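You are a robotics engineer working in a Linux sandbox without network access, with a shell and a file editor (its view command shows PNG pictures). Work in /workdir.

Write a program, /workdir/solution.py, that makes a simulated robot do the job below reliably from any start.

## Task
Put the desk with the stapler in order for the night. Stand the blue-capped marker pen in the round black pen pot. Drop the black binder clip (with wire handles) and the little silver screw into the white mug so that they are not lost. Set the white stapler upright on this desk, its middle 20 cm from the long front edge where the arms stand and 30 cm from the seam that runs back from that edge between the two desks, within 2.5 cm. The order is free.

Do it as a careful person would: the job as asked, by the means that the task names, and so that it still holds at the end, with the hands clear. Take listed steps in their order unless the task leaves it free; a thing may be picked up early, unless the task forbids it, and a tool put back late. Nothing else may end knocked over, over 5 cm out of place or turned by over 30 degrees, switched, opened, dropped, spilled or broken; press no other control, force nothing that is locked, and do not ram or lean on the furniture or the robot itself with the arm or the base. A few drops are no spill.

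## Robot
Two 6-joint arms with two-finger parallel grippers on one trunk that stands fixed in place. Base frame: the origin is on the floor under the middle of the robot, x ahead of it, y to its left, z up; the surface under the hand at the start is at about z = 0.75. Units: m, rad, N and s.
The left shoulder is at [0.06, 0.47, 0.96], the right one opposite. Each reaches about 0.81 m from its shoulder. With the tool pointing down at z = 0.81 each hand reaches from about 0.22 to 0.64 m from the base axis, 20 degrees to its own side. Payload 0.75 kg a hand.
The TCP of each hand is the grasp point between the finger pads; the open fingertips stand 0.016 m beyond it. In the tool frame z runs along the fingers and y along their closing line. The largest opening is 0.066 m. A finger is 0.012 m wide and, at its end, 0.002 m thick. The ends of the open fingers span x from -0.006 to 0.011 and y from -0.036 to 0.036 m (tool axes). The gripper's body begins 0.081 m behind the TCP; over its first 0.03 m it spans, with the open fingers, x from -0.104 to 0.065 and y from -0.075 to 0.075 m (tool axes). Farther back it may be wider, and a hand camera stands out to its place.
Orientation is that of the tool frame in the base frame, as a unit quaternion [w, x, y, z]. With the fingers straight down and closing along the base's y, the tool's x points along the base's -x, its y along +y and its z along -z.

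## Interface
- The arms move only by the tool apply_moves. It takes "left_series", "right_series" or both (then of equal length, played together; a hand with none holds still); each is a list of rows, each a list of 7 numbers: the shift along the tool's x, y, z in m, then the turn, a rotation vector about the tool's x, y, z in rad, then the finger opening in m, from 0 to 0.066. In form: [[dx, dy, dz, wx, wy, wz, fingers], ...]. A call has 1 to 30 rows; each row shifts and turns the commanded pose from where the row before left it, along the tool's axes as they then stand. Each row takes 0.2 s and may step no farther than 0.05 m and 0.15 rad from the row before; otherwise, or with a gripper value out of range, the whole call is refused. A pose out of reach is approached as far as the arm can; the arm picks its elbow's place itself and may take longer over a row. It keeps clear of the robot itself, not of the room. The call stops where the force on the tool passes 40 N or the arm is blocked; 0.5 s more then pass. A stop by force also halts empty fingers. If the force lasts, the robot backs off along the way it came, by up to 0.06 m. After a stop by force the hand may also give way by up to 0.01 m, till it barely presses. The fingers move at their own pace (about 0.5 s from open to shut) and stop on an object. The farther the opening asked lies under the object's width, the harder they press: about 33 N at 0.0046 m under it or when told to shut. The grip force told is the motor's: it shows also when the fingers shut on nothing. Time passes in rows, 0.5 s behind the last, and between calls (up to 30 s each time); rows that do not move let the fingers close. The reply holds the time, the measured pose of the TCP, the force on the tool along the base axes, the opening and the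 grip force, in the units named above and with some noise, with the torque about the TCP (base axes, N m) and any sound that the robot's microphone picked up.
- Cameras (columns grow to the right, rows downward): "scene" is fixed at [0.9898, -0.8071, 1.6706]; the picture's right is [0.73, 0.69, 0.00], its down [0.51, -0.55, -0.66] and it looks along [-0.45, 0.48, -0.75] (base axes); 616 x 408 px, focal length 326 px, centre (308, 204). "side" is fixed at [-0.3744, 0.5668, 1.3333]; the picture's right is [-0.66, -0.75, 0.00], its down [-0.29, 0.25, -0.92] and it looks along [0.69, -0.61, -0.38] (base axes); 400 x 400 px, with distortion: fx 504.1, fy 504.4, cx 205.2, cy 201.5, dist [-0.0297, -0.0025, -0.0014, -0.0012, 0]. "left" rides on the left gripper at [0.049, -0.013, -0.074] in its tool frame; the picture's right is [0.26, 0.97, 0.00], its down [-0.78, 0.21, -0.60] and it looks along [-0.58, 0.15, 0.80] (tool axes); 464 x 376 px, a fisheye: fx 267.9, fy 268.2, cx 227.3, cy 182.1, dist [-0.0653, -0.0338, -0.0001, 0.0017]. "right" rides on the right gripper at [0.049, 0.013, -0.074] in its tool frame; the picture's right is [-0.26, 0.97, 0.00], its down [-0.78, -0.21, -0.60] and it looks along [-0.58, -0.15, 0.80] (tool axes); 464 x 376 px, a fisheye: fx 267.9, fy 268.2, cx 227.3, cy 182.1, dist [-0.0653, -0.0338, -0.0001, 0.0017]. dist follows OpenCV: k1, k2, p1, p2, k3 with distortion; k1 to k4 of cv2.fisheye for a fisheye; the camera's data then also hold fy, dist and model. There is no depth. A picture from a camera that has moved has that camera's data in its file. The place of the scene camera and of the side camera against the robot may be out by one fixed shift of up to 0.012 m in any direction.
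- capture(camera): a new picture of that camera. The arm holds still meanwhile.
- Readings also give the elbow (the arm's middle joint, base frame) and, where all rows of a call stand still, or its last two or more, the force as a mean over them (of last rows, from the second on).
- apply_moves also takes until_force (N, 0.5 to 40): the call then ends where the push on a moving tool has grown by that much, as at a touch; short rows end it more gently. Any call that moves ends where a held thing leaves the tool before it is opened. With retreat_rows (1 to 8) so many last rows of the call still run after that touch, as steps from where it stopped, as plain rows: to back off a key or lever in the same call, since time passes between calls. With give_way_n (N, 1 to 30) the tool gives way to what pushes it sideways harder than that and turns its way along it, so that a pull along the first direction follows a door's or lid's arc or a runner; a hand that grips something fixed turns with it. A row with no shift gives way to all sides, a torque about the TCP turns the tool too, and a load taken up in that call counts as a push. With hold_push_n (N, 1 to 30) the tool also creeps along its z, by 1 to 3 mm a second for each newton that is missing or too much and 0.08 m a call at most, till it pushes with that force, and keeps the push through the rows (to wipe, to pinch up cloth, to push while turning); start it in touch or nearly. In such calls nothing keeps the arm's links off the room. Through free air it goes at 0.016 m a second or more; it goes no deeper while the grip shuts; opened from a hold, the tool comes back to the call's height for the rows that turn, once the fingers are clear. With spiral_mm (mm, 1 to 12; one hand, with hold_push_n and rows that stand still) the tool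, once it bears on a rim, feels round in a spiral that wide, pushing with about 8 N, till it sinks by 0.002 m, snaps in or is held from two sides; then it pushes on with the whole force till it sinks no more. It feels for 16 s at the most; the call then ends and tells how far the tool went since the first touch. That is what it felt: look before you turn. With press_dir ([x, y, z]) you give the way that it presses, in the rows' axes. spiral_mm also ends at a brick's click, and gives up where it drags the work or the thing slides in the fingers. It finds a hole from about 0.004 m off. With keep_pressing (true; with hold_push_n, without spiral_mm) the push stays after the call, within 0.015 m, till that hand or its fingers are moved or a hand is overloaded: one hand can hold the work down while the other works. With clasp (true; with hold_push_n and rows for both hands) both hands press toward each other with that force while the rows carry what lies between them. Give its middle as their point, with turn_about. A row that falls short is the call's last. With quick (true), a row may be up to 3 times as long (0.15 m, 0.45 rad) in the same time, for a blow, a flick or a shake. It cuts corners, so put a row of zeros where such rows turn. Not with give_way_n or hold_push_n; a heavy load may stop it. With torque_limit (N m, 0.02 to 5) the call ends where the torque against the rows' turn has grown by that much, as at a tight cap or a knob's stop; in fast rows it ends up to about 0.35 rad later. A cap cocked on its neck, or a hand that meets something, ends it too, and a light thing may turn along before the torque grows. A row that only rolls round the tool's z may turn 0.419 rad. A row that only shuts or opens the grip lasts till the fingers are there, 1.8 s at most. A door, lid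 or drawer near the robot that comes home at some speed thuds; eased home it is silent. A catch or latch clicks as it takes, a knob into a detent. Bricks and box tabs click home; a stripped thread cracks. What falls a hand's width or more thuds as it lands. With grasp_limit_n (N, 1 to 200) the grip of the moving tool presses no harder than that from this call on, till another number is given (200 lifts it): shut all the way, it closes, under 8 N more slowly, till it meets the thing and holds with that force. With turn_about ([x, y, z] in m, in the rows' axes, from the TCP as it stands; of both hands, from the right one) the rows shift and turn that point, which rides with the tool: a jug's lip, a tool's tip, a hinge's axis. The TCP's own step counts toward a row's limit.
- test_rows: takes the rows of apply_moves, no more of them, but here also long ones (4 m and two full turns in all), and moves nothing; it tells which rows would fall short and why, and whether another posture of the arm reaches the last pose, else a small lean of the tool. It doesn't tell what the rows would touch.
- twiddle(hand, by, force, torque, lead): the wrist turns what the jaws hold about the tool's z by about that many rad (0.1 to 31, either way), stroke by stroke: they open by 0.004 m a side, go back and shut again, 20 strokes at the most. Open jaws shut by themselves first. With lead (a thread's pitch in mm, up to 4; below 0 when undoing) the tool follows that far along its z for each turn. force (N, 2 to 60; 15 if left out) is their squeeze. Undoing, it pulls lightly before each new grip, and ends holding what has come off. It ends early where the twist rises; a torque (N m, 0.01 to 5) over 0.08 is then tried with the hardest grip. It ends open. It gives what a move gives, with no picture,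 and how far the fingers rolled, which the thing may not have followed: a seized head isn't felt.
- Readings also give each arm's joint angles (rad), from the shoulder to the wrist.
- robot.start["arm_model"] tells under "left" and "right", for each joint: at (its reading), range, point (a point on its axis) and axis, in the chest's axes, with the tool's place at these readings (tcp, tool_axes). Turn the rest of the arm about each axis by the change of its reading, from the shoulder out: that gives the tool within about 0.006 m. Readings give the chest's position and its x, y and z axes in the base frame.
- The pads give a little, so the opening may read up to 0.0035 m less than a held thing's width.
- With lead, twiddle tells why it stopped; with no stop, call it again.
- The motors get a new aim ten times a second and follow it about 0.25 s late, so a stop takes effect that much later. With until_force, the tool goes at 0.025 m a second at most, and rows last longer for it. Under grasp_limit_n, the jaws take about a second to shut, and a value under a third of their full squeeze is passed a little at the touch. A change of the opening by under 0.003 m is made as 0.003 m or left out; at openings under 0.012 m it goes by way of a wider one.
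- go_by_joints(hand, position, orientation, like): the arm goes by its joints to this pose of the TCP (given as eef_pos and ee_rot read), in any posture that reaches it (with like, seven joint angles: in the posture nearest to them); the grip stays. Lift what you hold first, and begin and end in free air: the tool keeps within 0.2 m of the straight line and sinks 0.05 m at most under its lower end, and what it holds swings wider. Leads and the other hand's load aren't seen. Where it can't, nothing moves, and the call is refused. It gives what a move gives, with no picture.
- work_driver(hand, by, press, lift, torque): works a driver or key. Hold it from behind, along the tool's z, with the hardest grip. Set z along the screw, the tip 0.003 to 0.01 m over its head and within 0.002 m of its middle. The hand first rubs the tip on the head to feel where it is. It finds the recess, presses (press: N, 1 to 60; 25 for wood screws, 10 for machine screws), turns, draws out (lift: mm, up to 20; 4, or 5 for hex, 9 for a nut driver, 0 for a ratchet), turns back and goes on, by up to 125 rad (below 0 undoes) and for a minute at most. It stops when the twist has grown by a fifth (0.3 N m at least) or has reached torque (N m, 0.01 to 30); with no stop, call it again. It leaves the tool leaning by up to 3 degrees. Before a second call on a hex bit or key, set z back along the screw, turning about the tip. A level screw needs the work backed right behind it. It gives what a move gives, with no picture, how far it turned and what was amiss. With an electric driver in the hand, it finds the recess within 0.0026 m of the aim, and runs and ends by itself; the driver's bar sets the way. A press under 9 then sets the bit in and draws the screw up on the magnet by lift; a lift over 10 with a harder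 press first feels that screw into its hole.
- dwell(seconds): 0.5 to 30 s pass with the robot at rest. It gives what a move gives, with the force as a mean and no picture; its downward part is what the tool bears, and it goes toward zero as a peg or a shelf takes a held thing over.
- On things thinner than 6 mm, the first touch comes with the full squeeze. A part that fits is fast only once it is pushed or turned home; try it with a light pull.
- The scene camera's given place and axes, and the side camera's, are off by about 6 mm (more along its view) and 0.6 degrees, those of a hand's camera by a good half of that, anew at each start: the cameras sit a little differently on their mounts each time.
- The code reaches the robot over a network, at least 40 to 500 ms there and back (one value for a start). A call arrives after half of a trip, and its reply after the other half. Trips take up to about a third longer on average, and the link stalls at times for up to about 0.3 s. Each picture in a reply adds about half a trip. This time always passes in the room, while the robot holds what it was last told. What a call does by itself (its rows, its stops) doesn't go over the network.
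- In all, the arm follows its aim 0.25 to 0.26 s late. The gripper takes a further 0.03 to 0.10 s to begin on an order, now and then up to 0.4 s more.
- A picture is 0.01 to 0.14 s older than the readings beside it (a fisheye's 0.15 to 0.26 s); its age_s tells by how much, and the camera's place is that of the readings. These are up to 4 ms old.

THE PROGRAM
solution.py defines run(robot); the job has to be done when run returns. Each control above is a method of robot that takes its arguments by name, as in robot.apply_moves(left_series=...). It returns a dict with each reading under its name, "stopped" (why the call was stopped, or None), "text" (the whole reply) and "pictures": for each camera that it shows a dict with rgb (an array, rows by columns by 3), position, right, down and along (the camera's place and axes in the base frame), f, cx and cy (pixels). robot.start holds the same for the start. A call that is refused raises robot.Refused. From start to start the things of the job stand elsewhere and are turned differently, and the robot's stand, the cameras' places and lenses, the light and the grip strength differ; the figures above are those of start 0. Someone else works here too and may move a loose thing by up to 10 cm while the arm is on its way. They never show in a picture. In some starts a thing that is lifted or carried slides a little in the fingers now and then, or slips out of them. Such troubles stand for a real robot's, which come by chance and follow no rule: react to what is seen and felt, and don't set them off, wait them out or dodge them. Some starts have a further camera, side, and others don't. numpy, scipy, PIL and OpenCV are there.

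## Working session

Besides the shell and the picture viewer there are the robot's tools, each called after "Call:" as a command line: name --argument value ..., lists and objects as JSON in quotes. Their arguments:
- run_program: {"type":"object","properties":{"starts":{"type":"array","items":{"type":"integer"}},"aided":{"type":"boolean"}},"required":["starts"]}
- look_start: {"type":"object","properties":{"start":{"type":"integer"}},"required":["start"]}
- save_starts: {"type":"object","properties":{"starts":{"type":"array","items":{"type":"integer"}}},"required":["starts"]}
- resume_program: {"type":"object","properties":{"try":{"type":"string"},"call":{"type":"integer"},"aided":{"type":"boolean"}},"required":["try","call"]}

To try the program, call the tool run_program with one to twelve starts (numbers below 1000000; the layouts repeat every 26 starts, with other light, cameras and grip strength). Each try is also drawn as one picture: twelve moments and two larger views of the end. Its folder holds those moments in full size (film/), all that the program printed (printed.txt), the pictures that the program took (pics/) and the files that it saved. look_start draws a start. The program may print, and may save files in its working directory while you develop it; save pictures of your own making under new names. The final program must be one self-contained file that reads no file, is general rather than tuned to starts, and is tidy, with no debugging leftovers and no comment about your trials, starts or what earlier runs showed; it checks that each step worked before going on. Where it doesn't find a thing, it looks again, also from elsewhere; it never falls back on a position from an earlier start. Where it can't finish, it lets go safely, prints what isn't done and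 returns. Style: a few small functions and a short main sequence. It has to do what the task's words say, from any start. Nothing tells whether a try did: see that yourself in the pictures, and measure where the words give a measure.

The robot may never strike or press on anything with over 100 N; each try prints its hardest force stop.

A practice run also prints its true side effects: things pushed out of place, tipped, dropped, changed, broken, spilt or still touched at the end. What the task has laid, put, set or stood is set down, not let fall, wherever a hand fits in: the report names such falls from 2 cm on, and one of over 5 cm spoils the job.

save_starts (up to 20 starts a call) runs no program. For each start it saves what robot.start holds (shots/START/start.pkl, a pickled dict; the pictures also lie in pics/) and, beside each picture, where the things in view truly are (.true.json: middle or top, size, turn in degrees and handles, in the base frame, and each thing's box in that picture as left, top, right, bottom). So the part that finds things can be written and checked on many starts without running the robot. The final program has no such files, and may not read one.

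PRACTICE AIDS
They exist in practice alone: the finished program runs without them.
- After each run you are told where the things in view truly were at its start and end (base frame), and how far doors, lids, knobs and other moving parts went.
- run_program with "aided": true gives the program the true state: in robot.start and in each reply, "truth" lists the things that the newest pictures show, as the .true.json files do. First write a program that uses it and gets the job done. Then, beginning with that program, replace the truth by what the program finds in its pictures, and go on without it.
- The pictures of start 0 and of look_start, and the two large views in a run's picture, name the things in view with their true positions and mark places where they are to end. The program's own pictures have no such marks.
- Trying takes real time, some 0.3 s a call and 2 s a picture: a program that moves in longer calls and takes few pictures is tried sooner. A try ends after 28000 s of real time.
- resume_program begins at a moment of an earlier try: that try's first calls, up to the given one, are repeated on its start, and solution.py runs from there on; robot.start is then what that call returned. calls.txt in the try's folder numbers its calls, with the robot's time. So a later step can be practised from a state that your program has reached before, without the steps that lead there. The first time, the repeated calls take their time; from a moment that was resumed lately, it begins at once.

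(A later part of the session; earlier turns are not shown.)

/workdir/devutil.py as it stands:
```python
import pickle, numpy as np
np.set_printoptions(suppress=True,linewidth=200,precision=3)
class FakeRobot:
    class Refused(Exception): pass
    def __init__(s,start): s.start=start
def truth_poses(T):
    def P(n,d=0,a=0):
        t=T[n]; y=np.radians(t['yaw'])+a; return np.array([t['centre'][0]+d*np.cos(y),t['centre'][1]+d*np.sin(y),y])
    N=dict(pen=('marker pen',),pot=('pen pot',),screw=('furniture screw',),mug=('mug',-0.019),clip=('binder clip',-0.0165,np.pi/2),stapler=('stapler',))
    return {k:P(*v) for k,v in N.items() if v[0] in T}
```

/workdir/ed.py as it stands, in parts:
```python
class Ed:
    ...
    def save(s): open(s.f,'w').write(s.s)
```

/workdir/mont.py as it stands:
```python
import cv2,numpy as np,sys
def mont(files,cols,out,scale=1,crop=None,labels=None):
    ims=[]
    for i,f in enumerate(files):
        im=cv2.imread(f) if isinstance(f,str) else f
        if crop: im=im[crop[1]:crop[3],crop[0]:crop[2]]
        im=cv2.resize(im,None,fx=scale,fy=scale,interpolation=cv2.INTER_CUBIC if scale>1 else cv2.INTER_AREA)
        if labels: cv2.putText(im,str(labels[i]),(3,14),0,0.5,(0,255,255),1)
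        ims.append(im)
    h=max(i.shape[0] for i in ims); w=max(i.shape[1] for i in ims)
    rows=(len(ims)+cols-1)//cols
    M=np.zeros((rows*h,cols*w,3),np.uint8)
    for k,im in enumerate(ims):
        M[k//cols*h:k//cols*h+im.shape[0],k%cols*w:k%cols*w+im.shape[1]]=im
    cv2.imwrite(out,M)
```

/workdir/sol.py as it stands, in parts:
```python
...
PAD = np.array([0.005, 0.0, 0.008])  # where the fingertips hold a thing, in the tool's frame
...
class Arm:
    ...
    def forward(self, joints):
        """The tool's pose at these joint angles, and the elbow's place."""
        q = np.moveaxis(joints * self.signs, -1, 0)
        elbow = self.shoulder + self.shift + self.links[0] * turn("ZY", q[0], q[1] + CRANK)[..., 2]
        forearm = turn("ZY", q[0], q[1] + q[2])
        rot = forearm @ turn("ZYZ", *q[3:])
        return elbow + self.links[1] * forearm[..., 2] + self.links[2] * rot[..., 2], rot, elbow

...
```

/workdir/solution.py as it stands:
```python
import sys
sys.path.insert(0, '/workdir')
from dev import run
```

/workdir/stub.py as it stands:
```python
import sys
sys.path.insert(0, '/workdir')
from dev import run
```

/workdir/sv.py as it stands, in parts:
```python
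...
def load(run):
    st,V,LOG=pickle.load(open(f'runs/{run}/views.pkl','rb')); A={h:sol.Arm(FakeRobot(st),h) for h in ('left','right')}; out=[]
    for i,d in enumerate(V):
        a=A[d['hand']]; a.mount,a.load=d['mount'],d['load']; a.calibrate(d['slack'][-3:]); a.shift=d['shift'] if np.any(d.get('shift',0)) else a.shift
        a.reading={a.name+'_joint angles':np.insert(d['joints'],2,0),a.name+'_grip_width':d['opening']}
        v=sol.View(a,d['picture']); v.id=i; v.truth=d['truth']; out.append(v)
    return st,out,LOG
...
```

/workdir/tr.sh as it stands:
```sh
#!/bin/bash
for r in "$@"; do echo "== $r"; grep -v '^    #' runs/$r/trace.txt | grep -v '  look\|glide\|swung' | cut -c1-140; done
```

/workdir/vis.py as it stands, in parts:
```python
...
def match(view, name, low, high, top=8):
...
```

Call:
run_program --starts '[79,63,64,85]' --aided true

```text
start 79: the program ran to its end; ended at 1198 s after 650 calls; force stops 2, the hardest at 40 N; side effects: none; picture: runs/018_start79/film.png
truly, at the start (base frame, m): marker pen middle [0.261, -0.16, 0.759], turned -125.0 degrees; pen pot middle [0.479, -0.148, 0.799], turned 90.0 degrees; furniture screw middle [0.404, 0.201, 0.756], turned -28.0 degrees; mug middle [0.576, 0.278, 0.797], turned -12.0 degrees; binder clip middle [0.462, 0.131, 0.758], turned -125.0 degrees; stapler middle [0.617, 0.092, 0.763], turned -81.0 degrees; front right desk top [0.44, -0.15, 0.75], turned -90.0 degrees; stapler arm middle [0.617, 0.091, 0.792], turned to 0.0 degrees (shut 0.0, open 7.0); camera ball head middle [0.693, 0.161, 0.767], turned -90.0 degrees; ball head thumb screw middle [0.696, 0.19, 0.768], turned to 0.0 degrees (shut 0.0, open 180.0)
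truly, at the end (base frame, m): marker pen middle [0.221, -0.227, 0.758], turned -123.0 degrees; pen pot middle [0.479, -0.148, 0.799], turned 90.0 degrees; furniture screw middle [0.55, 0.289, 0.763], turned 148.0 degrees; mug middle [0.575, 0.278, 0.797], turned -12.0 degrees; binder clip middle [0.555, 0.287, 0.767], turned -107.0 degrees; stapler middle [0.34, 0.147, 0.763], turned -149.0 degrees; front right desk top [0.44, -0.15, 0.75], turned -90.0 degrees; stapler arm middle [0.338, 0.146, 0.792], turned to 0.0 degrees (shut 0.0, open 7.0); staple magazine middle [0.341, 0.148, 0.771], turned to -0.0 degrees (shut 0.0, open 6.0); camera ball head middle [0.693, 0.161, 0.767], turned -90.0 degrees; ball head thumb screw middle [0.696, 0.19, 0.768], turned to 0.0 degrees (shut 0.0, open 180.0); ball head camera plate middle [0.717, 0.142, 0.767], turned to -0.0 degrees (shut 0.0, open 120.0)
truly, parts that move: stapler arm turns from 0 (shut) to 7 (open) degrees: 0 at the start, 0 to 0 on the way, 0 at the end; ball head thumb screw turns from 0 (shut) to 180 (open) degrees: 0 at the start, 0 to 0 on the way, 0 at the end; staple magazine turns from 0 (shut) to 6 (open) degrees: -0 at the start, -0 to -0 on the way, -0 at the end; phone stand cradle turns from 0 (shut) to 50 (open) degrees: 0 at the start, 0 to 0 on the way, 0 at the end; ball head camera plate turns from 0 (shut) to 120 (open) degrees: -0 at the start, -0 to -0 on the way, -0 at the end; clamp jaw slides from 0 (shut) to 32 (open) mm: -0 at the start, -0 to -0 on the way, -0 at the end
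the pen is not where it was
the pen is not where it was
the pen is not in the fingers (opening 0.000 m)
the pen is not where it was
the pen is not where it was
the pen is not where it was
the clip is not in the fingers (opening 0.037 m)
no way to take the pen
Traceback (most recent call last):
  File "/workdir/dev.py", line 59, in run
    try: sol.run(spy)
         ~~~~~~~^^^^^
  File "/workdir/sol.py", line 1004, in run
    undone = [name for name in undone if not put_away(desk, name)]
                                             ~~~~~~~~^^^^^^^^^^^^
  File "/workdir/dev.py", line 27, in g
    try: r=f(*a,**k)
           ~^^^^^^^^
  File "/workdir/sol.py", line 978, in put_away
    desk.search(name)
    ~~~~~~~~~~~^^^^^^
  File "/workdir/sol.py", line 659, in search
    views = [view for arm in self.arms for view in self.survey(arm, aside)]
                                                   ~~~~~~~~~~~^^^^^^^^^^^^
  File "/workdir/sol.py", line 571, in survey
    arm.swing(arm.solve(np.array([x, side * (y + aside), 1.04]), rot)[0], self.blocks())
    ~~~~~~~~~^^^^^^^^^^^^^^^^^^^^^^^^^^^^^^^^^^^^^^^^^^^^^^^^^^^^^^^^^^^^^^^^^^^^^^^^^^^
  File "/workdir/dev.py", line 27, in g
    try: r=f(*a,**k)
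           ~^^^^^^^^
  File "/workdir/sol.py", line 495, in swing
    self.jump(aim)
    ~~~~~~~~~^^^^^
  File "/workdir/sol.py", line 451, in jump
    while not self.command(self.robot.go_by_joints, aim, hand=self.name, position=(position - self.shift).tolist(),
              ~~~~~~~~~~~~^^^^^^^^^^^^^^^^^^^^^^^^^^^^^^^^^^^^^^^^^^^^^^^^^^^^^^^^^^^^^^^^^^^^^^^^^^^^^^^^^^^^^^^^^
  File "/workdir/sol.py", line 421, in command
    self.reading = control(**arguments)
                   ~~~~~~~^^^^^^^^^^^^^
  File "/workdir/dev.py", line 12, in call
    if s.n>=BUDGET: raise RuntimeError('call budget')
                    ^^^^^^^^^^^^^^^^^^^^^^^^^^^^^^^^^
RuntimeError: call budget

start 63: the program ran to its end; ended at 454 s after 385 calls; force stops 0; side effects: none; picture: runs/018_start63/film.png
truly, at the start (base frame, m): marker pen middle [0.261, -0.133, 0.759], turned -44.0 degrees; pen pot middle [0.644, -0.059, 0.799], turned 114.0 degrees; furniture screw middle [0.241, 0.392, 0.756], turned -69.0 degrees; mug middle [0.509, 0.261, 0.797], turned 63.0 degrees; binder clip middle [0.462, 0.062, 0.758], turned -119.0 degrees; stapler middle [0.624, 0.157, 0.763], turned -81.0 degrees; front right desk top [0.44, -0.15, 0.75], turned -90.0 degrees; stapler arm middle [0.624, 0.156, 0.792], turned to 0.0 degrees (shut 0.0, open 7.0)
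truly, at the end (base frame, m): marker pen middle [0.658, -0.057, 0.822], turned 5.0 degrees; pen pot middle [0.644, -0.059, 0.799], turned 114.0 degrees; furniture screw middle [0.527, 0.248, 0.761], turned -139.0 degrees; mug middle [0.509, 0.261, 0.797], turned 63.0 degrees; binder clip middle [0.506, 0.248, 0.771], turned -81.0 degrees; stapler middle [0.348, 0.152, 0.763], turned -134.0 degrees; front right desk top [0.44, -0.15, 0.75], turned -90.0 degrees
truly, parts that move: stapler arm turns from 0 (shut) to 7 (open) degrees: 0 at the start, 0 to 0 on the way, 0 at the end; staple magazine turns from 0 (shut) to 6 (open) degrees: -0 at the start, -0 to -0 on the way, -0 at the end; ball head thumb screw turns from 0 (shut) to 180 (open) degrees: 0 at the start, 0 to 0 on the way, 0 at the end; phone stand cradle turns from 0 (shut) to 50 (open) degrees: 0 at the start, 0 to 0 on the way, 0 at the end; ball head camera plate turns from 0 (shut) to 120 (open) degrees: -0 at the start, -0 to -0 on the way, -0 at the end; clamp jaw slides from 0 (shut) to 32 (open) mm: -0 at the start, -0 to -0 on the way, -0 at the end
the clip is not in the fingers (opening 0.037 m)

start 64: the program ran to its end; ended at 1081 s after 650 calls; force stops 2, the hardest at 40 N; side effects: none; picture: runs/018_start64/film.png
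truly, at the start (base frame, m): marker pen middle [0.227, 0.06, 0.759], turned -107.0 degrees; pen pot middle [0.482, -0.15, 0.799], turned -21.0 degrees; furniture screw middle [0.425, 0.183, 0.756], turned -53.0 degrees; mug middle [0.523, 0.403, 0.797], turned 120.0 degrees; binder clip middle [0.453, 0.098, 0.758], turned -71.0 degrees; stapler middle [0.624, 0.073, 0.763], turned -81.0 degrees; front right desk top [0.44, -0.15, 0.75], turned -90.0 degrees; stapler arm middle [0.624, 0.072, 0.792], turned to 0.0 degrees (shut 0.0, open 7.0)
truly, at the end (base frame, m): marker pen middle [0.506, -0.171, 0.81], turned -49.0 degrees; pen pot middle [0.449, -0.125, 0.799], turned -24.0 degrees; furniture screw middle [0.552, 0.393, 0.761], turned 39.0 degrees; mug middle [0.523, 0.403, 0.797], turned 120.0 degrees; binder clip middle [0.531, 0.386, 0.771], turned -67.0 degrees; stapler middle [0.341, 0.149, 0.763], turned -149.0 degrees; front right desk top [0.44, -0.15, 0.75], turned -90.0 degrees; stapler arm middle [0.34, 0.148, 0.792], turned to 0.0 degrees (shut 0.0, open 7.0); staple magazine middle [0.343, 0.149, 0.771], turned to -0.0 degrees (shut 0.0, open 6.0)
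truly, parts that move: stapler arm turns from 0 (shut) to 7 (open) degrees: 0 at the start, 0 to 0 on the way, 0 at the end; ball head thumb screw turns from 0 (shut) to 180 (open) degrees: 0 at the start, 0 to 0 on the way, 0 at the end; phone stand cradle turns from 0 (shut) to 50 (open) degrees: 0 at the start, 0 to 0 on the way, 0 at the end; ball head camera plate turns from 0 (shut) to 120 (open) degrees: -0 at the start, -0 to -0 on the way, -0 at the end; clamp jaw slides from 0 (shut) to 32 (open) mm: -0 at the start, -0 to -0 on the way, -0 at the end; staple magazine turns from 0 (shut) to 6 (open) degrees: -0 at the start, -0 to -0 on the way, -0 at the end
the pen was not found
the clip is not in the fingers (opening 0.038 m)
the clip is not in the fingers (opening 0.037 m)
Traceback (most recent call last):
  File "/workdir/dev.py", line 59, in run
    try: sol.run(spy)
         ~~~~~~~^^^^^
  File "/workdir/sol.py", line 1004, in run
    undone = [name for name in undone if not put_away(desk, name)]
                                             ~~~~~~~~^^^^^^^^^^^^
  File "/workdir/dev.py", line 27, in g
    try: r=f(*a,**k)
           ~^^^^^^^^
  File "/workdir/sol.py", line 978, in put_away
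    desk.search(name)
    ~~~~~~~~~~~^^^^^^
  File "/workdir/sol.py", line 659, in search
    views = [view for arm in self.arms for view in self.survey(arm, aside)]
                                                   ~~~~~~~~~~~^^^^^^^^^^^^
  File "/workdir/sol.py", line 571, in survey
    arm.swing(arm.solve(np.array([x, side * (y + aside), 1.04]), rot)[0], self.blocks())
    ~~~~~~~~~^^^^^^^^^^^^^^^^^^^^^^^^^^^^^^^^^^^^^^^^^^^^^^^^^^^^^^^^^^^^^^^^^^^^^^^^^^^
  File "/workdir/dev.py", line 27, in g
    try: r=f(*a,**k)
           ~^^^^^^^^
  File "/workdir/sol.py", line 495, in swing
    self.jump(aim)
    ~~~~~~~~~^^^^^
  File "/workdir/sol.py", line 451, in jump
    while not self.command(self.robot.go_by_joints, aim, hand=self.name, position=(position - self.shift).tolist(),
              ~~~~~~~~~~~~^^^^^^^^^^^^^^^^^^^^^^^^^^^^^^^^^^^^^^^^^^^^^^^^^^^^^^^^^^^^^^^^^^^^^^^^^^^^^^^^^^^^^^^^^
  File "/workdir/sol.py", line 421, in command
    self.reading = control(**arguments)
                   ~~~~~~~^^^^^^^^^^^^^
  File "/workdir/dev.py", line 12, in call
    if s.n>=BUDGET: raise RuntimeError('call budget')
                    ^^^^^^^^^^^^^^^^^^^^^^^^^^^^^^^^^
RuntimeError: call budget

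start 85: the program ran to its end; ended at 977 s after 650 calls; force stops 0; side effects: none; picture: runs/018_start85/film.png
truly, at the start (base frame, m): marker pen middle [0.34, -0.039, 0.759], turned -101.0 degrees; pen pot middle [0.607, -0.022, 0.799], turned 107.0 degrees; furniture screw middle [0.237, 0.395, 0.756], turned 32.0 degrees; mug middle [0.378, 0.379, 0.797], turned 11.0 degrees; binder clip middle [0.463, 0.176, 0.758], turned -157.0 degrees; stapler middle [0.617, 0.193, 0.763], turned -81.0 degrees; front right desk top [0.44, -0.1, 0.75], turned -90.0 degrees; stapler arm middle [0.617, 0.192, 0.792], turned to 0.0 degrees (shut 0.0, open 7.0); phone stand cradle middle [0.708, 0.112, 0.787], turned to 0.0 degrees (shut 0.0, open 50.0)
truly, at the end (base frame, m): marker pen middle [0.619, -0.019, 0.822], turned 23.0 degrees; pen pot middle [0.607, -0.022, 0.799], turned 107.0 degrees; furniture screw middle [0.354, 0.397, 0.761], turned 93.0 degrees; mug middle [0.377, 0.379, 0.797], turned 10.0 degrees; binder clip middle [0.363, 0.373, 0.759], turned 85.0 degrees; stapler middle [0.351, 0.198, 0.763], turned -152.0 degrees; front right desk top [0.44, -0.1, 0.75], turned -90.0 degrees; stapler arm middle [0.35, 0.197, 0.792], turned to 0.0 degrees (shut 0.0, open 7.0); staple magazine middle [0.353, 0.199, 0.771], turned to -0.0 degrees (shut 0.0, open 6.0); camera ball head middle [0.693, 0.211, 0.767], turned -90.0 degrees; ball head thumb screw middle [0.696, 0.24, 0.768], turned to 0.0 degrees (shut 0.0, open 180.0); phone stand cradle middle [0.708, 0.112, 0.787], turned to 0.0 degrees (shut 0.0, open 50.0); ball head camera plate middle [0.717, 0.192, 0.767], turned to -0.0 degrees (shut 0.0, open 120.0); phone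 stand middle [0.704, 0.109, 0.76], turned -81.0 degrees
truly, parts that move: stapler arm turns from 0 (shut) to 7 (open) degrees: 0 at the start, -0.2 to 0.5 on the way, 0 at the end; phone stand cradle turns from 0 (shut) to 50 (open) degrees: 0 at the start, 0 to 0 on the way, 0 at the end; staple magazine turns from 0 (shut) to 6 (open) degrees: -0 at the start, -0 to 5.3 on the way, -0 at the end; ball head thumb screw turns from 0 (shut) to 180 (open) degrees: 0 at the start, 0 to 0 on the way, 0 at the end; ball head camera plate turns from 0 (shut) to 120 (open) degrees: -0 at the start, -0 to -0 on the way, -0 at the end; clamp jaw slides from 0 (shut) to 32 (open) mm: -0 at the start, -0 to -0 on the way, -0 at the end
the clip is not in the fingers (opening 0.037 m)
the clip is not in the fingers (opening 0.037 m)
the stapler met something on its way down
the stapler met something on its way down
Traceback (most recent call last):
  File "/workdir/dev.py", line 59, in run
    try: sol.run(spy)
         ~~~~~~~^^^^^
  File "/workdir/sol.py", line 1004, in run
    undone = [name for name in undone if not put_away(desk, name)]
                                             ~~~~~~~~^^^^^^^^^^^^
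  File "/workdir/dev.py", line 27, in g
    try: r=f(*a,**k)
           ~^^^^^^^^
  File "/workdir/sol.py", line 980, in put_away
    desk.inspect(desk.arms[0], name)
    ~~~~~~~~~~~~^^^^^^^^^^^^^^^^^^^^
  File "/workdir/sol.py", line 650, in inspect
    arm.swing(joints, self.blocks())
    ~~~~~~~~~^^^^^^^^^^^^^^^^^^^^^^^
  File "/workdir/dev.py", line 27, in g
    try: r=f(*a,**k)
           ~^^^^^^^^
  File "/workdir/sol.py", line 495, in swing
    self.jump(aim)
    ~~~~~~~~~^^^^^
  File "/workdir/sol.py", line 451, in jump
    while not self.command(self.robot.go_by_joints, aim, hand=self.name, position=(position - self.shift).tolist(),
              ~~~~~~~~~~~~^^^^^^^^^^^^^^^^^^^^^^^^^^^^^^^^^^^^^^^^^^^^^^^^^^^^^^^^^^^^^^^^^^^^^^^^^^^^^^^^^^^^^^^^^
  File "/workdir/sol.py", line 421, in command
    self.reading = control(**arguments)
                   ~~~~~~~^^^^^^^^^^^^^
  File "/workdir/dev.py", line 12, in call
    if s.n>=BUDGET: raise RuntimeError('call budget')
                    ^^^^^^^^^^^^^^^^^^^^^^^^^^^^^^^^^
RuntimeError: call budget
```

```bash
cd /workdir && cp stub.py solution.py; ./tr.sh 018_start79 | grep -v "handle\|find \(mug\|pot\|stapler\|clip\|screw\) [0-9]* 12" | cut -c1-110 | head -75
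```

```text
== 018_start79
slack (-17,-11,6) mount (522,-137,-752)
slack (-31,-13,-38) mount (501,150,-748)
seam (454)
seam (757)
  find pen 0 12 -> (267,-162) 234 deg score 0.82 next 0.54 err (6,-2) -1
seam (454)
seam (760)
  find pot 14 1 -> (483,-151) 0 deg score 0.80  err (4,-3) 0
PLAN pen right cost 3.49 point (-46,0,9) tilt -24 roll 0 (293,-125,770) None
  find pen 15 1 -> (245,-176) 219 deg score 0.04  err (-16,-16) -16
RETRY in pick the pen is not where it was
BACKED OFF
  find pot 16 1 -> (483,-150) 0 deg score 0.81  err (4,-2) 0
  find pen 17 12 -> (268,-162) 234 deg score 0.82 next 0.57 err (7,-2) -1
PLAN pen right cost 4.33 point (-46,0,9) tilt -40 roll 0 (296,-124,770) None
  find pen 29 1 -> (243,-180) 219 deg score 0.11  err (-18,-20) -16
RETRY in pick the pen is not where it was
BACKED OFF
  find pot 30 1 -> (483,-150) 0 deg score 0.80  err (4,-2) 0
  find pen 31 12 -> (267,-162) 234 deg score 0.81 next 0.58 err (6,-2) -1
PLAN pen right cost 3.83 point (46,0,9) tilt -32 roll 0 (245,-197,770) None
  find pen 43 1 -> (220,-227) 53 deg score 0.29  err (-41,-67) 178
  feel False off (-0,-0,-1) herr (-0)
  find pen 44 1 -> (250,-193) 57 deg score 0.55  err (29,34) -180
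  feel True off (-0,-1,13) herr (-0)
RETRY in pick the pen is not in the fingers (opening 0.000 m)
BACKED OFF
  find pot 45 1 -> (483,-150) 0 deg score 0.79  err (4,-2) 0
  find pen 46 12 -> (226,-228) 237 deg score 0.83 next 0.44 err (5,-1) 0
PLAN pen right cost 3.87 point (-46,0,9) tilt -32 roll 0 (251,-190,770) None
  find pen 58 1 -> (211,-231) 221 deg score 0.09  err (-10,-4) -16
RETRY in pick the pen is not where it was
BACKED OFF
  find pot 59 1 -> (482,-150) 0 deg score 0.79  err (3,-2) 0
  find pen 60 12 -> (227,-228) 237 deg score 0.83 next 0.45 err (6,-1) -0
PLAN pen right cost 3.45 point (-46,0,9) tilt -16 roll 0 (250,-191,769) None
  find pen 72 1 -> (218,-219) 252 deg score 0.00  err (-3,8) 15
RETRY in pick the pen is not where it was
BACKED OFF
  find pot 73 1 -> (483,-151) 0 deg score 0.78  err (4,-3) 0
  find pen 74 12 -> (227,-228) 237 deg score 0.82 next 0.46 err (6,-1) -0
PLAN pen right cost 3.87 point (-46,0,9) tilt -32 roll 0 (252,-189,770) None
  find pen 86 1 -> (227,-224) 235 deg score 0.18  err (6,3) -2
RETRY in pick the pen is not where it was
BACKED OFF
PUT_AWAY pen False
  find mug 87 1 -> (557,286) 0 deg score 0.89  err (-1,4) 0
PLAN screw left cost 1.09 point (0,0,6) tilt 0 roll 10 (405,209,770) None
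  find screw 88 1 -> (406,200) 0 deg score 0.75  err (2,-1) 0
  feel False off (-0,-1,-1) herr (-0)
  find screw 89 1 -> (405,199) 0 deg score 0.70  err (1,-2) 0
  feel True off (2,1,16) herr (-0)
PICKED screw w 9.9
  find mug 90 1 -> (559,286) 0 deg score 0.90  err (1,4) 0
  feel False off (0,1,-1) herr (-0)
  floor True
PUT_IN screw None
  find mug 92 1 -> (559,286) 0 deg score 0.89  err (2,4) 0
  new 92
PUT_AWAY screw True
  find mug 93 1 -> (558,285) 0 deg score 0.89  err (1,3) 0
PLAN clip left cost 3.09 point (-2,0,7) tilt 8 roll 0 (446,149,767) None
  find clip 94 1 -> (454,139) 324 deg score 0.87  err (5,-1) -1
  feel False off (-1,-1,-1) herr (-0)
  find clip 95 1 -> (453,138) 321 deg score 0.88  err (4,-2) -4
  feel True off (1,-0,16) herr (-0)
RETRY in pick the clip is not in the fingers (opening 0.037 m)
BACKED OFF
  find mug 96 1 -> (559,286) 0 deg score 0.89  err (1,4) 0
PLAN clip left cost 3.09 point (-2,0,7) tilt 0 roll 0 (452,139,767) None
  find clip 109 1 -> (451,141) 325 deg score 0.86  err (4,1) -0
  feel False off (-0,2,-2) herr (-0)
  find clip 110 1 -> (449,141) 327 deg score 0.86  err (2,0) 2
  feel True off (-1,0,16) herr (-0)
```

```bash
cd /workdir && ./tr.sh 018_start64 | grep -v "handle\|find \(mug\|stapler\|clip\|screw\) [0-9]* 12" | cut -c1-110 | head -34; echo; ./tr.sh 018_start85 | grep -A40 "PLAN stapler" | grep -v "handle\|find \(mug\|pot\|clip\|screw\) [0-9]* 12" | cut -c1-110 | head -50
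```

```text
== 018_start64
slack (-25,15,6) mount (488,-99,-722)
slack (-29,19,26) mount (503,151,-739)
seam (450)
seam (763)
  find pot 0 12 -> (485,-148) 0 deg score 0.58 next 0.29 err (3,2) 0
  find pen 0 12 -> (230,59) 252 deg score 0.79 next 0.48 err (3,-1) -1
seam (450)
seam (758)
  find pot 14 1 -> (482,-149) 0 deg score 0.81  err (-0,1) 0
PLAN pen left cost 3.55 point (-46,0,9) tilt -32 roll 0 (244,103,770) None
  find pen 15 1 -> (230,55) 252 deg score 0.67  err (3,-5) -1
  feel False off (0,0,0) herr (-0)
  find pen 16 1 -> (229,55) 253 deg score 0.60  err (2,-5) -0
  feel True off (3,-2,15) herr (-0)
PICKED pen w 15.5
  find pot 17 1 -> (491,-158) 0 deg score 0.59  err (9,-8) 0
  feel True off (-1,-0,118) herr (1)
  find pot 18 1 -> (491,-157) 0 deg score 0.68  err (9,-7) 0
  feel False off (1,-2,6) herr (1)
PUT_IN pen None
  find pot 19 1 -> (471,-123) 0 deg score 0.05  err (22,2) 0
  find pot 20 3 -> (450,-124) 0 deg score 0.62 next 0.03 err (1,1) 0
  find pot 23 1 -> (449,-124) 0 deg score 0.74  err (0,1) 0
  new 0
  find pot 24 12 -> (449,-124) 0 deg score 0.58 next 0.30 err (0,1) 0
  find pen 24 12 -> (519,-227) 79 deg score 0.17 next 0.17 err (13,-56) 128
  find pot 36 12 -> (448,-125) 0 deg score 0.57 next 0.31 err (-1,-0) 0
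  find pen 36 12 -> (531,-227) 103 deg score 0.31 next 0.18 err (25,-56) 152
  find pot 48 12 -> (449,-124) 0 deg score 0.52 next 0.27 err (0,1) 0
  find pen 48 12 -> (534,-226) 107 deg score 0.31 next 0.26 err (28,-55) 156
BACKED OFF
PUT_AWAY pen False
  find mug 60 1 -> (526,387) 0 deg score 0.88  err (-6,0) 0

PLAN stapler left cost 1.76 point (-10,0,17) tilt 24 roll 0 (610,204,772) None
  feel False off (0,1,-1) herr (1)
  feel True off (3,-1,17) herr (1)
PICKED stapler w 31.1
  feel True off (1,-3,45) herr (-0)
RETRY in set_down the stapler met something on its way down
  feel True off (3,-2,45) herr (-0)
RETRY in set_down the stapler met something on its way down
  feel True off (2,-2,44) herr (-0)
BACKED OFF
  find stapler 66 12 -> (616,188) 280 deg score 0.90 next 0.26 err (-1,-4) -0
  find stapler 78 3 -> (615,186) 280 deg score 0.81 next 0.32 err (-2,-6) 0
PLAN stapler left cost 1.76 point (-10,0,17) tilt 24 roll 0 (610,203,772) None
  feel False off (-2,-0,-2) herr (-0)
  feel True off (3,-1,16) herr (-0)
PICKED stapler w 30.9
  feel True off (3,-3,46) herr (-1)
RETRY in set_down the stapler met something on its way down
  feel True off (3,-2,44) herr (-1)
SET_DOWN stapler None
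BACKED OFF
  find stapler 82 12 -> (620,181) 281 deg score 0.89 next 0.31 err (-2,-4) -0
  find stapler 94 3 -> (620,178) 280 deg score 0.85 next 0.34 err (-2,-7) -1
PLAN stapler left cost 2.19 point (-10,0,17) tilt 40 roll 0 (615,196,770) None
  feel False off (0,-2,1) herr (-1)
  feel True off (1,-2,17) herr (-1)
PICKED stapler w 31.4
  feel True off (2,-1,20) herr (-2)
SET_DOWN stapler None
Traceback (most recent call last):
  File "/workdir/dev.py", line 59, in run
    try: sol.run(spy)
         ~~~~~~~^^^^^
  File "/workdir/sol.py", line 1004, in run
    undone = [name for name in undone if not put_away(desk, name)]
                                             ~~~~~~~~^^^^^^^^^^^^
  File "/workdir/dev.py", line 27, in g
    try: r=f(*a,**k)
           ~^^^^^^^^
  File "/workdir/sol.py", line 980, in put_away
    desk.inspect(desk.arms[0], name)
    ~~~~~~~~~~~~^^^^^^^^^^^^^^^^^^^^
  File "/workdir/sol.py", line 650, in inspect
    arm.swing(joints, self.blocks())
    ~~~~~~~~~^^^^^^^^^^^^^^^^^^^^^^^
  File "/workdir/dev.py", line 27, in g
    try: r=f(*a,**k)
           ~^^^^^^^^
  File "/workdir/sol.py", line 495, in swing
    self.jump(aim)
```

```bash
cd /workdir && grep -A32 -m1 "PICKED stapler" runs/018_start85/trace.txt | grep -v "# miss" | cut -c1-120; python sv.py 018_start79 15 29 86 >/dev/null; cp v/a.png v/b.png; python sv.py 018_start64 16 17 18 > /dev/null; python - <<'E'
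from PIL import Image
a=Image.open('/workdir/v/b.png'); b=Image.open('/workdir/v/a.png'); c=Image.new('RGB',(max(a.width,b.width),a.height+b.height)); c.paste(a,(0,0)); c.paste(b,(0,a.height)); c.save('/workdir/v/c.png'); print(c.size)
E
```

```text
PICKED stapler w 31.1
    #432 t633 apply l n14 d(-20,131,-3) p (488,209,798) F (17,-6,-2) w 28.6  
    #433 t636 apply l n14 d(54,111,20) p (364,210,795) F (14,-7,1) w 28.1  
    #434 t638 apply l n2 d(-5,2,10) p (362,210,795) F (-0,1,6) w 28.1  
  glide off (-1,-0,1)
    #435 t639 apply l n2 d(-2,-5,1) p (364,209,795) F (-12,8,11) w 28.1  
    #436 t640 apply l n2 d(1,9,8) p (364,208,794) F (3,0,16) w 28.1  
    #437 t641 apply l n2 d(2,-4,-6) p (364,208,794) F (2,0,8) w 28.1  
  feel True off (1,-3,45) herr (-0)
    #438 t644 apply l n8 d(25,-14,-79) p (362,211,856) F (-2,-0,-11) w 28.0  
  glide off (-1,1,-3)
RETRY in set_down the stapler met something on its way down
    #439 t648 apply l n14 d(-83,-98,25) p (489,210,825) F (-18,6,0) w 28.0  
    #440 t651 apply l n14 d(-27,-119,31) p (614,208,799) F (-26,9,3) w 28.0  
    #441 t652 apply l n2 d(1,0,-0) p (614,208,799) F (-22,7,4) w 28.0  
  glide off (-0,-0,1)
    #442 t654 apply l n2 d(-0,-1,2) p (616,207,800) F (-6,1,6) w 28.0  
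    #443 t655 apply l n2 d(-8,6,7) p (617,206,798) F (21,-9,11) w 28.0  
    #444 t656 apply l n2 d(5,-2,-4) p (617,206,798) F (20,-7,8) w 27.9  
  feel True off (3,-2,45) herr (-0)
(1856, 752)
```

View /workdir/v/c.png

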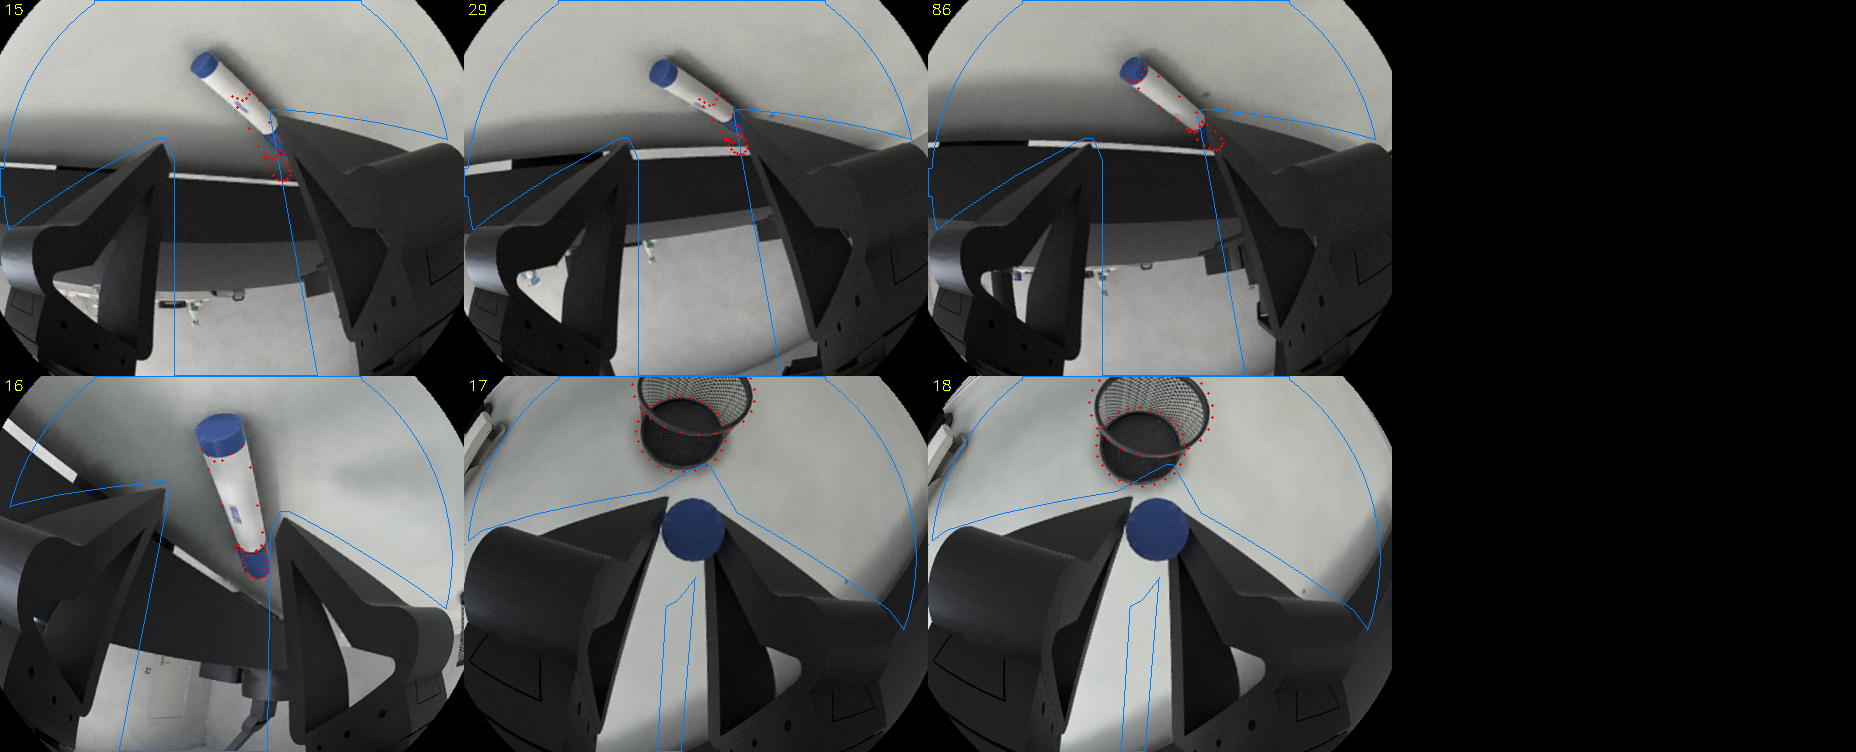

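View /workdir/runs/018_start64/film.png

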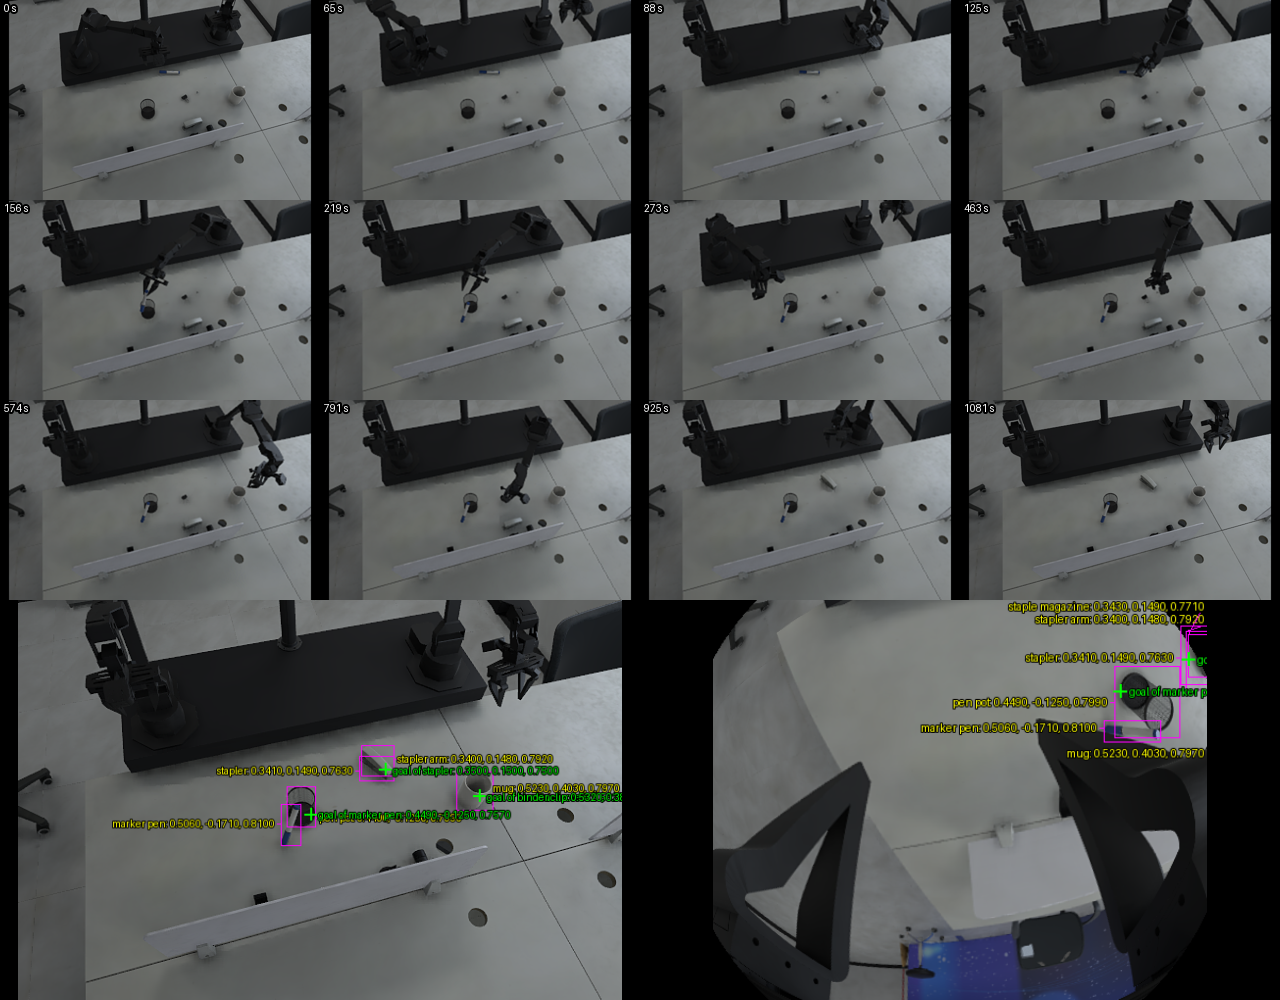

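```bash
cd /workdir && cat sv.py; cat > t46.py <<'E'
import sys,re,os,pickle,sv
from devutil import *
from sol import *
for run in sorted(os.listdir('runs')):
    if run<'013' or not os.path.exists(f'runs/{run}/views.pkl'): continue
    st,V,LOG=sv.load(run); raw=pickle.load(open(f'runs/{run}/views.pkl','rb'))[1]; plan=None
    for line in open(f'runs/{run}/trace.txt'):
        m=re.match(r'PLAN (\w+) (\w+).*point \((.*?)\) tilt (\S+) roll (\S+)',line)
        if m: plan=m.groups()
        m=re.match(r'  look (\d+)',line)
        if m and plan and plan[0]=='pen':
            i=int(m[1]); d=raw[i]
            if not len(d['load']): continue
            T={t['name']:t for t in d['truth'] or []}
            if 'marker pen' not in T: print(run,i,'no truth'); continue
            v=V[i]; p,rot,_=v.arm.forward(v.joints+v.arm.slack); c=rot.T@(np.array(T['marker pen']['centre'])-p)-PAD
            e=d['load'][:,:3].mean(0)-PAD
            print(run,i,plan[1:],'w %.1f'%(d['opening']*1e3),'exp',(e*1e3).round(),'true',(c*1e3).round(),'pitch exp %.0f true %.0f'%(np.degrees(np.arctan2(e[0],e[2])),np.degrees(np.arctan2(c[0],c[2]))))
E
python t46.py 2>&1 | cut -c1-150
```

```text
# show views of a run with the found outlines: sv.py run ids...
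import sys,pickle,cv2,numpy as np,sol
from devutil import *
from mont import mont
def load(run):
    st,V,LOG=pickle.load(open(f'runs/{run}/views.pkl','rb')); A={h:sol.Arm(FakeRobot(st),h) for h in ('left','right')}; out=[]
    for i,d in enumerate(V):
        a=A[d['hand']]; a.mount,a.load=d['mount'],d['load']; a.calibrate(d['slack'][-3:]); a.shift=d['shift'] if np.any(d.get('shift',0)) else a.shift
        a.reading={a.name+'_joint angles':np.insert(d['joints'],2,0),a.name+'_grip_width':d['opening']}
        v=sol.View(a,d['picture']); v.id=i; v.truth=d['truth']; out.append(v)
    return st,out,LOG
def draw(v,LOG,gain=1.3):
    im=np.clip(v.picture['rgb'][...,::-1]*gain,0,255).astype(np.uint8).copy()
    cv2.drawContours(im,cv2.findContours(v.clear.astype(np.uint8),1,1)[0],-1,(255,128,0))
    for l in LOG:
        if v.id in l['views']:
            for c in sol.CUES[l['name']]:
                for u in v.lens((sol.placed(np.c_[c.spots[:,:2]+c.outward*(c.margins[0] if l['name'] in sol.ROUND else 0),c.spots[:,2]],l['pose'])-v.eye)@v.axes.T): cv2.circle(im,tuple(u.round().astype(int).tolist()),1,(0,0,255),-1)
    return im
if __name__=='__main__':
    st,V,LOG=load(sys.argv[1]); ids=list(map(int,sys.argv[2:]))
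    mont([draw(V[i],LOG) for i in ids],4,'v/a.png',labels=ids)
013_start0 44 ('right', '46,0,9', '-24', '0') w 16.6 exp [-42.   0.  18.] true [-49.   2.  24.] pitch exp -67 true -64
013_start2 30 ('left', '-46,0,9', '0', '0') w 15.5 exp [-46.   0.  -1.] true [-45.  -6.  -1.] pitch exp -91 true -91
013_start4 16 ('left', '46,0,9', '-24', '0') w 19.1 exp [-42.   0.  18.] true [-44.   1.  18.] pitch exp -67 true -68
013_start5 16 ('right', '46,0,9', '-40', '-0') w 18.9 exp [-36.   0.  29.] true [-36.  -1.  28.] pitch exp -51 true -52
013_start6 16 ('right', '46,0,9', '-32', '0') w 19.0 exp [-40.   0.  24.] true [-40.   0.  30.] pitch exp -59 true -53
013_start7 16 ('right', '46,0,9', '-16', '-0') w 18.9 exp [-44.   0.  12.] true [-49.   2.  13.] pitch exp -75 true -75
014_start3 17 ('left', '46,0,9', '-24', '0') w 18.9 exp [-42.   0.  18.] true [-43.   2.  22.] pitch exp -67 true -63
014_start3 18 ('left', '46,0,9', '-24', '0') w 18.9 exp [-42.   0.  18.] true [-41.   2.  21.] pitch exp -67 true -63
014_start3 19 ('left', '46,0,9', '-24', '0') w 18.9 exp [-42.   0.  18.] true [-40.   2.  20.] pitch exp -67 true -64
014_start6 17 ('right', '46,0,9', '-32', '0') w 19.2 exp [-40.   0.  24.] true [-40.  -0.  31.] pitch exp -59 true -52
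014_start6 18 ('right', '46,0,9', '-32', '0') w 19.2 exp [-40.   0.  24.] true [-42.   1.  32.] pitch exp -59 true -53
014_start6 19 ('right', '46,0,9', '-32', '0') w 19.0 exp [-40.   0.  24.] true [-42.   2.  31.] pitch exp -59 true -54
014_start7 17 ('right', '46,0,9', '-16', '-0') w 18.9 exp [-44.   0.  12.] true [-49.   4.  12.] pitch exp -75 true -76
014_start7 18 ('right', '46,0,9', '-16', '-0') w 18.9 exp [-44.   0.  12.] true [-50.   4.  10.] pitch exp -75 true -78
014_start7 19 ('right', '46,0,9', '-16', '-0') w 18.6 exp [-44.   0.  12.] true [-49.   3.  10.] pitch exp -75 true -79
014_start8 32 ('right', '-46,0,9', '-32', '0') w 15.7 exp [-40.   0.  24.] true [-45.  -2.  28.] pitch exp -59 true -58
014_start8 33 ('right', '-46,0,9', '-32', '0') w 15.7 exp [-40.   0.  24.] true [-45.  -4.  29.] pitch exp -59 true -57
014_start8 34 ('right', '-46,0,9', '-32', '0') w 15.7 exp [-40.   0.  24.] true [-44.  -4.  28.] pitch exp -59 true -58
015_start0 17 ('right', '-46,0,9', '-24', '0') w 15.6 exp [-42.   0.  18.] true [-43.   2.  19.] pitch exp -67 true -66
015_start0 18 ('right', '-46,0,9', '-24', '0') w 15.6 exp [-42.   0.  18.] true [-39.  -2.  18.] pitch exp -67 true -65
015_start10 73 ('right', '-46,0,9', '-16', '0') w 15.8 exp [-44.   0.  12.] true [-46.  -4.  18.] pitch exp -75 true -69
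015_start10 74 ('right', '-46,0,9', '-16', '0') w 15.8 exp [-44.   0.  12.] true [-46.  -4.  16.] pitch exp -75 true -71
015_start12 17 ('left', '-46,0,9', '-24', '-10') w 15.5 exp [-42.   0.  18.] true [-43.   1.  21.] pitch exp -67 true -64
015_start12 18 ('left', '-46,0,9', '-24', '-10') w 15.5 exp [-42.   0.  18.] true [-44.  -1.  18.] pitch exp -67 true -68
016_start11 17 ('right', '46,0,9', '-24', '0') w 19.0 exp [-42.   0.  18.] true [-49.  -6.  20.] pitch exp -67 true -68
016_start11 18 ('right', '46,0,9', '-24', '0') w 19.0 exp [-42.   0.  18.] true [-45.  -8.  19.] pitch exp -67 true -67
016_start27 32 ('right', '-46,0,9', '-32', '-10') w 15.4 exp [-40.   0.  24.] true [-40.  -1.  39.] pitch exp -59 true -46
016_start27 33 ('right', '-46,0,9', '-32', '-10') w 15.4 exp [-40.   0.  24.] true [-39.  -0.  37.] pitch exp -59 true -46
016_start28 17 ('right', '-46,0,9', '-8', '0') w 15.6 exp [-46.   0.   5.] true [-44.   1.  10.] pitch exp -83 true -78
016_start28 18 ('right', '-46,0,9', '-8', '0') w 15.6 exp [-46.   0.   5.] true [-44.  -1.   8.] pitch exp -83 true -80
016_start35 17 ('right', '46,0,9', '-32', '0') w 18.8 exp [-40.   0.  24.] true [-42.  -0.  26.] pitch exp -59 true -58
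016_start35 18 ('right', '46,0,9', '-32', '0') w 18.7 exp [-40.   0.  24.] true [-41.  -1.  24.] pitch exp -59 true -59
016_start36 17 ('right', '-46,0,9', '-32', '0') w 15.8 exp [-40.   0.  24.] true [-43.  -6.  26.] pitch exp -59 true -59
016_start36 18 ('right', '-46,0,9', '-32', '0') w 15.7 exp [-40.   0.  24.] true [-43.  -3.  24.] pitch exp -59 true -61
016_start38 17 ('left', '-46,0,9', '-24', '-10') w 15.5 exp [-42.   0.  18.] true [-42.   1.  21.] pitch exp -67 true -63
016_start38 18 ('left', '-46,0,9', '-24', '-10') w 15.8 exp [-42.   0.  18.] true [-40.   1.  18.] pitch exp -67 true -66
017_start52 32 ('right', '-46,0,9', '-24', '0') w 15.6 exp [-42.   0.  18.] true [-41.   0.  20.] pitch exp -67 true -64
017_start52 33 ('right', '-46,0,9', '-24', '0') w 15.5 exp [-42.   0.  18.] true [-38.  -3.  18.] pitch exp -67 true -64
017_start53 32 ('right', '-46,0,9', '-24', '0') w 15.6 exp [-42.   0.  18.] true [-44.  -1.  23.] pitch exp -67 true -62
017_start53 33 ('right', '-46,0,9', '-24', '0') w 15.6 exp [-42.   0.  18.] true [-44.  -3.  25.] pitch exp -67 true -61
017_start54 17 ('right', '-46,0,9', '-8', '0') w 15.8 exp [-46.   0.   5.] true [-43.  -1.   7.] pitch exp -83 true -80
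017_start54 18 ('right', '-46,0,9', '-8', '0') w 15.8 exp [-46.   0.   5.] true [-45.  -3.  10.] pitch exp -83 true -77
017_start55 17 ('left', '46,0,9', '-24', '0') w 19.1 exp [-42.   0.  18.] true [-46.   1.  21.] pitch exp -67 true -66
017_start55 18 ('left', '46,0,9', '-24', '0') w 19.1 exp [-42.   0.  18.] true [-43.   1.  20.] pitch exp -67 true -65
017_start56 32 ('left', '46,0,9', '-24', '0') w 18.7 exp [-42.   0.  18.] true [-45.   1.  18.] pitch exp -67 true -68
017_start56 33 ('left', '46,0,9', '-24', '0') w 18.7 exp [-42.   0.  18.] true [-45.   1.  17.] pitch exp -67 true -70
017_start57 17 ('right', '46,0,9', '-40', '-0') w 18.7 exp [-36.   0.  29.] true [-35.   1.  32.] pitch exp -51 true -48
017_start57 18 ('right', '46,0,9', '-40', '-0') w 18.7 exp [-36.   0.  29.] true [-36.   0.  31.] pitch exp -51 true -49
017_start58 17 ('right', '46,0,9', '-32', '0') w 18.9 exp [-40.   0.  24.] true [-40.   1.  31.] pitch exp -59 true -52
017_start58 18 ('right', '46,0,9', '-32', '0') w 18.7 exp [-40.   0.  24.] true [-41.   1.  28.] pitch exp -59 true -55
017_start59 17 ('right', '46,0,9', '-16', '-0') w 18.5 exp [-44.   0.  12.] true [-45.   2.  13.] pitch exp -75 true -74
017_start59 18 ('right', '46,0,9', '-16', '-0') w 17.1 exp [-44.   0.  12.] true [-43.   4.  10.] pitch exp -75 true -77
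017_start60 17 ('right', '-46,0,9', '-16', '0') w 15.5 exp [-44.   0.  12.] true [-41.  -2.  13.] pitch exp -75 true -73
017_start60 18 ('right', '-46,0,9', '-16', '0') w 15.5 exp [-44.   0.  12.] true [-39.  -2.  12.] pitch exp -75 true -73
017_start62 17 ('right', '-46,0,9', '-32', '0') w 15.6 exp [-40.   0.  24.] true [-38.  -5.  30.] pitch exp -59 true -52
017_start62 18 ('right', '-46,0,9', '-32', '0') w 15.6 exp [-40.   0.  24.] true [-36.  -4.  27.] pitch exp -59 true -53
018_start63 17 ('right', '46,0,9', '-24', '0') w 18.4 exp [-42.   0.  18.] true [-49.  -3.  21.] pitch exp -67 true -67
018_start63 18 ('right', '46,0,9', '-24', '0') w 18.2 exp [-42.   0.  18.] true [-42.  -4.  21.] pitch exp -67 true -64
018_start64 17 ('left', '-46,0,9', '-32', '0') w 15.6 exp [-40.   0.  24.] true [-31.  -1.  37.] pitch exp -59 true -40
018_start64 18 ('left', '-46,0,9', '-32', '0') w 15.6 exp [-40.   0.  24.] true [-30.  -1.  37.] pitch exp -59 true -40
018_start85 17 ('right', '46,0,9', '-32', '0') w 18.9 exp [-40.   0.  24.] true [-37.   6.  31.] pitch exp -59 true -51
018_start85 18 ('right', '46,0,9', '-32', '0') w 18.9 exp [-40.   0.  24.] true [-38.   5.  28.] pitch exp -59 true -54
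```

```bash
cd /workdir && cat > t47.py <<'E'
import sys,sv,cv2,numpy as np
from mont import mont
ims=[];lab=[]
for a in sys.argv[1:]:
    run,i=a.split(':'); st,V,LOG=sv.load(run); v=V[int(i)]
    ims.append(np.clip(v.picture['rgb'][40:376,110:370,::-1]*1.3,0,255).astype(np.uint8).copy()); lab.append(a)
mont(ims,5,'v/a.png',labels=lab)
E
python t47.py 016_start27:32 016_start27:33 017_start58:17 017_start58:18 017_start60:17 017_start60:18 017_start57:17 017_start54:18 017_start59:17 017_start55:18
```

```text
(no output)
```

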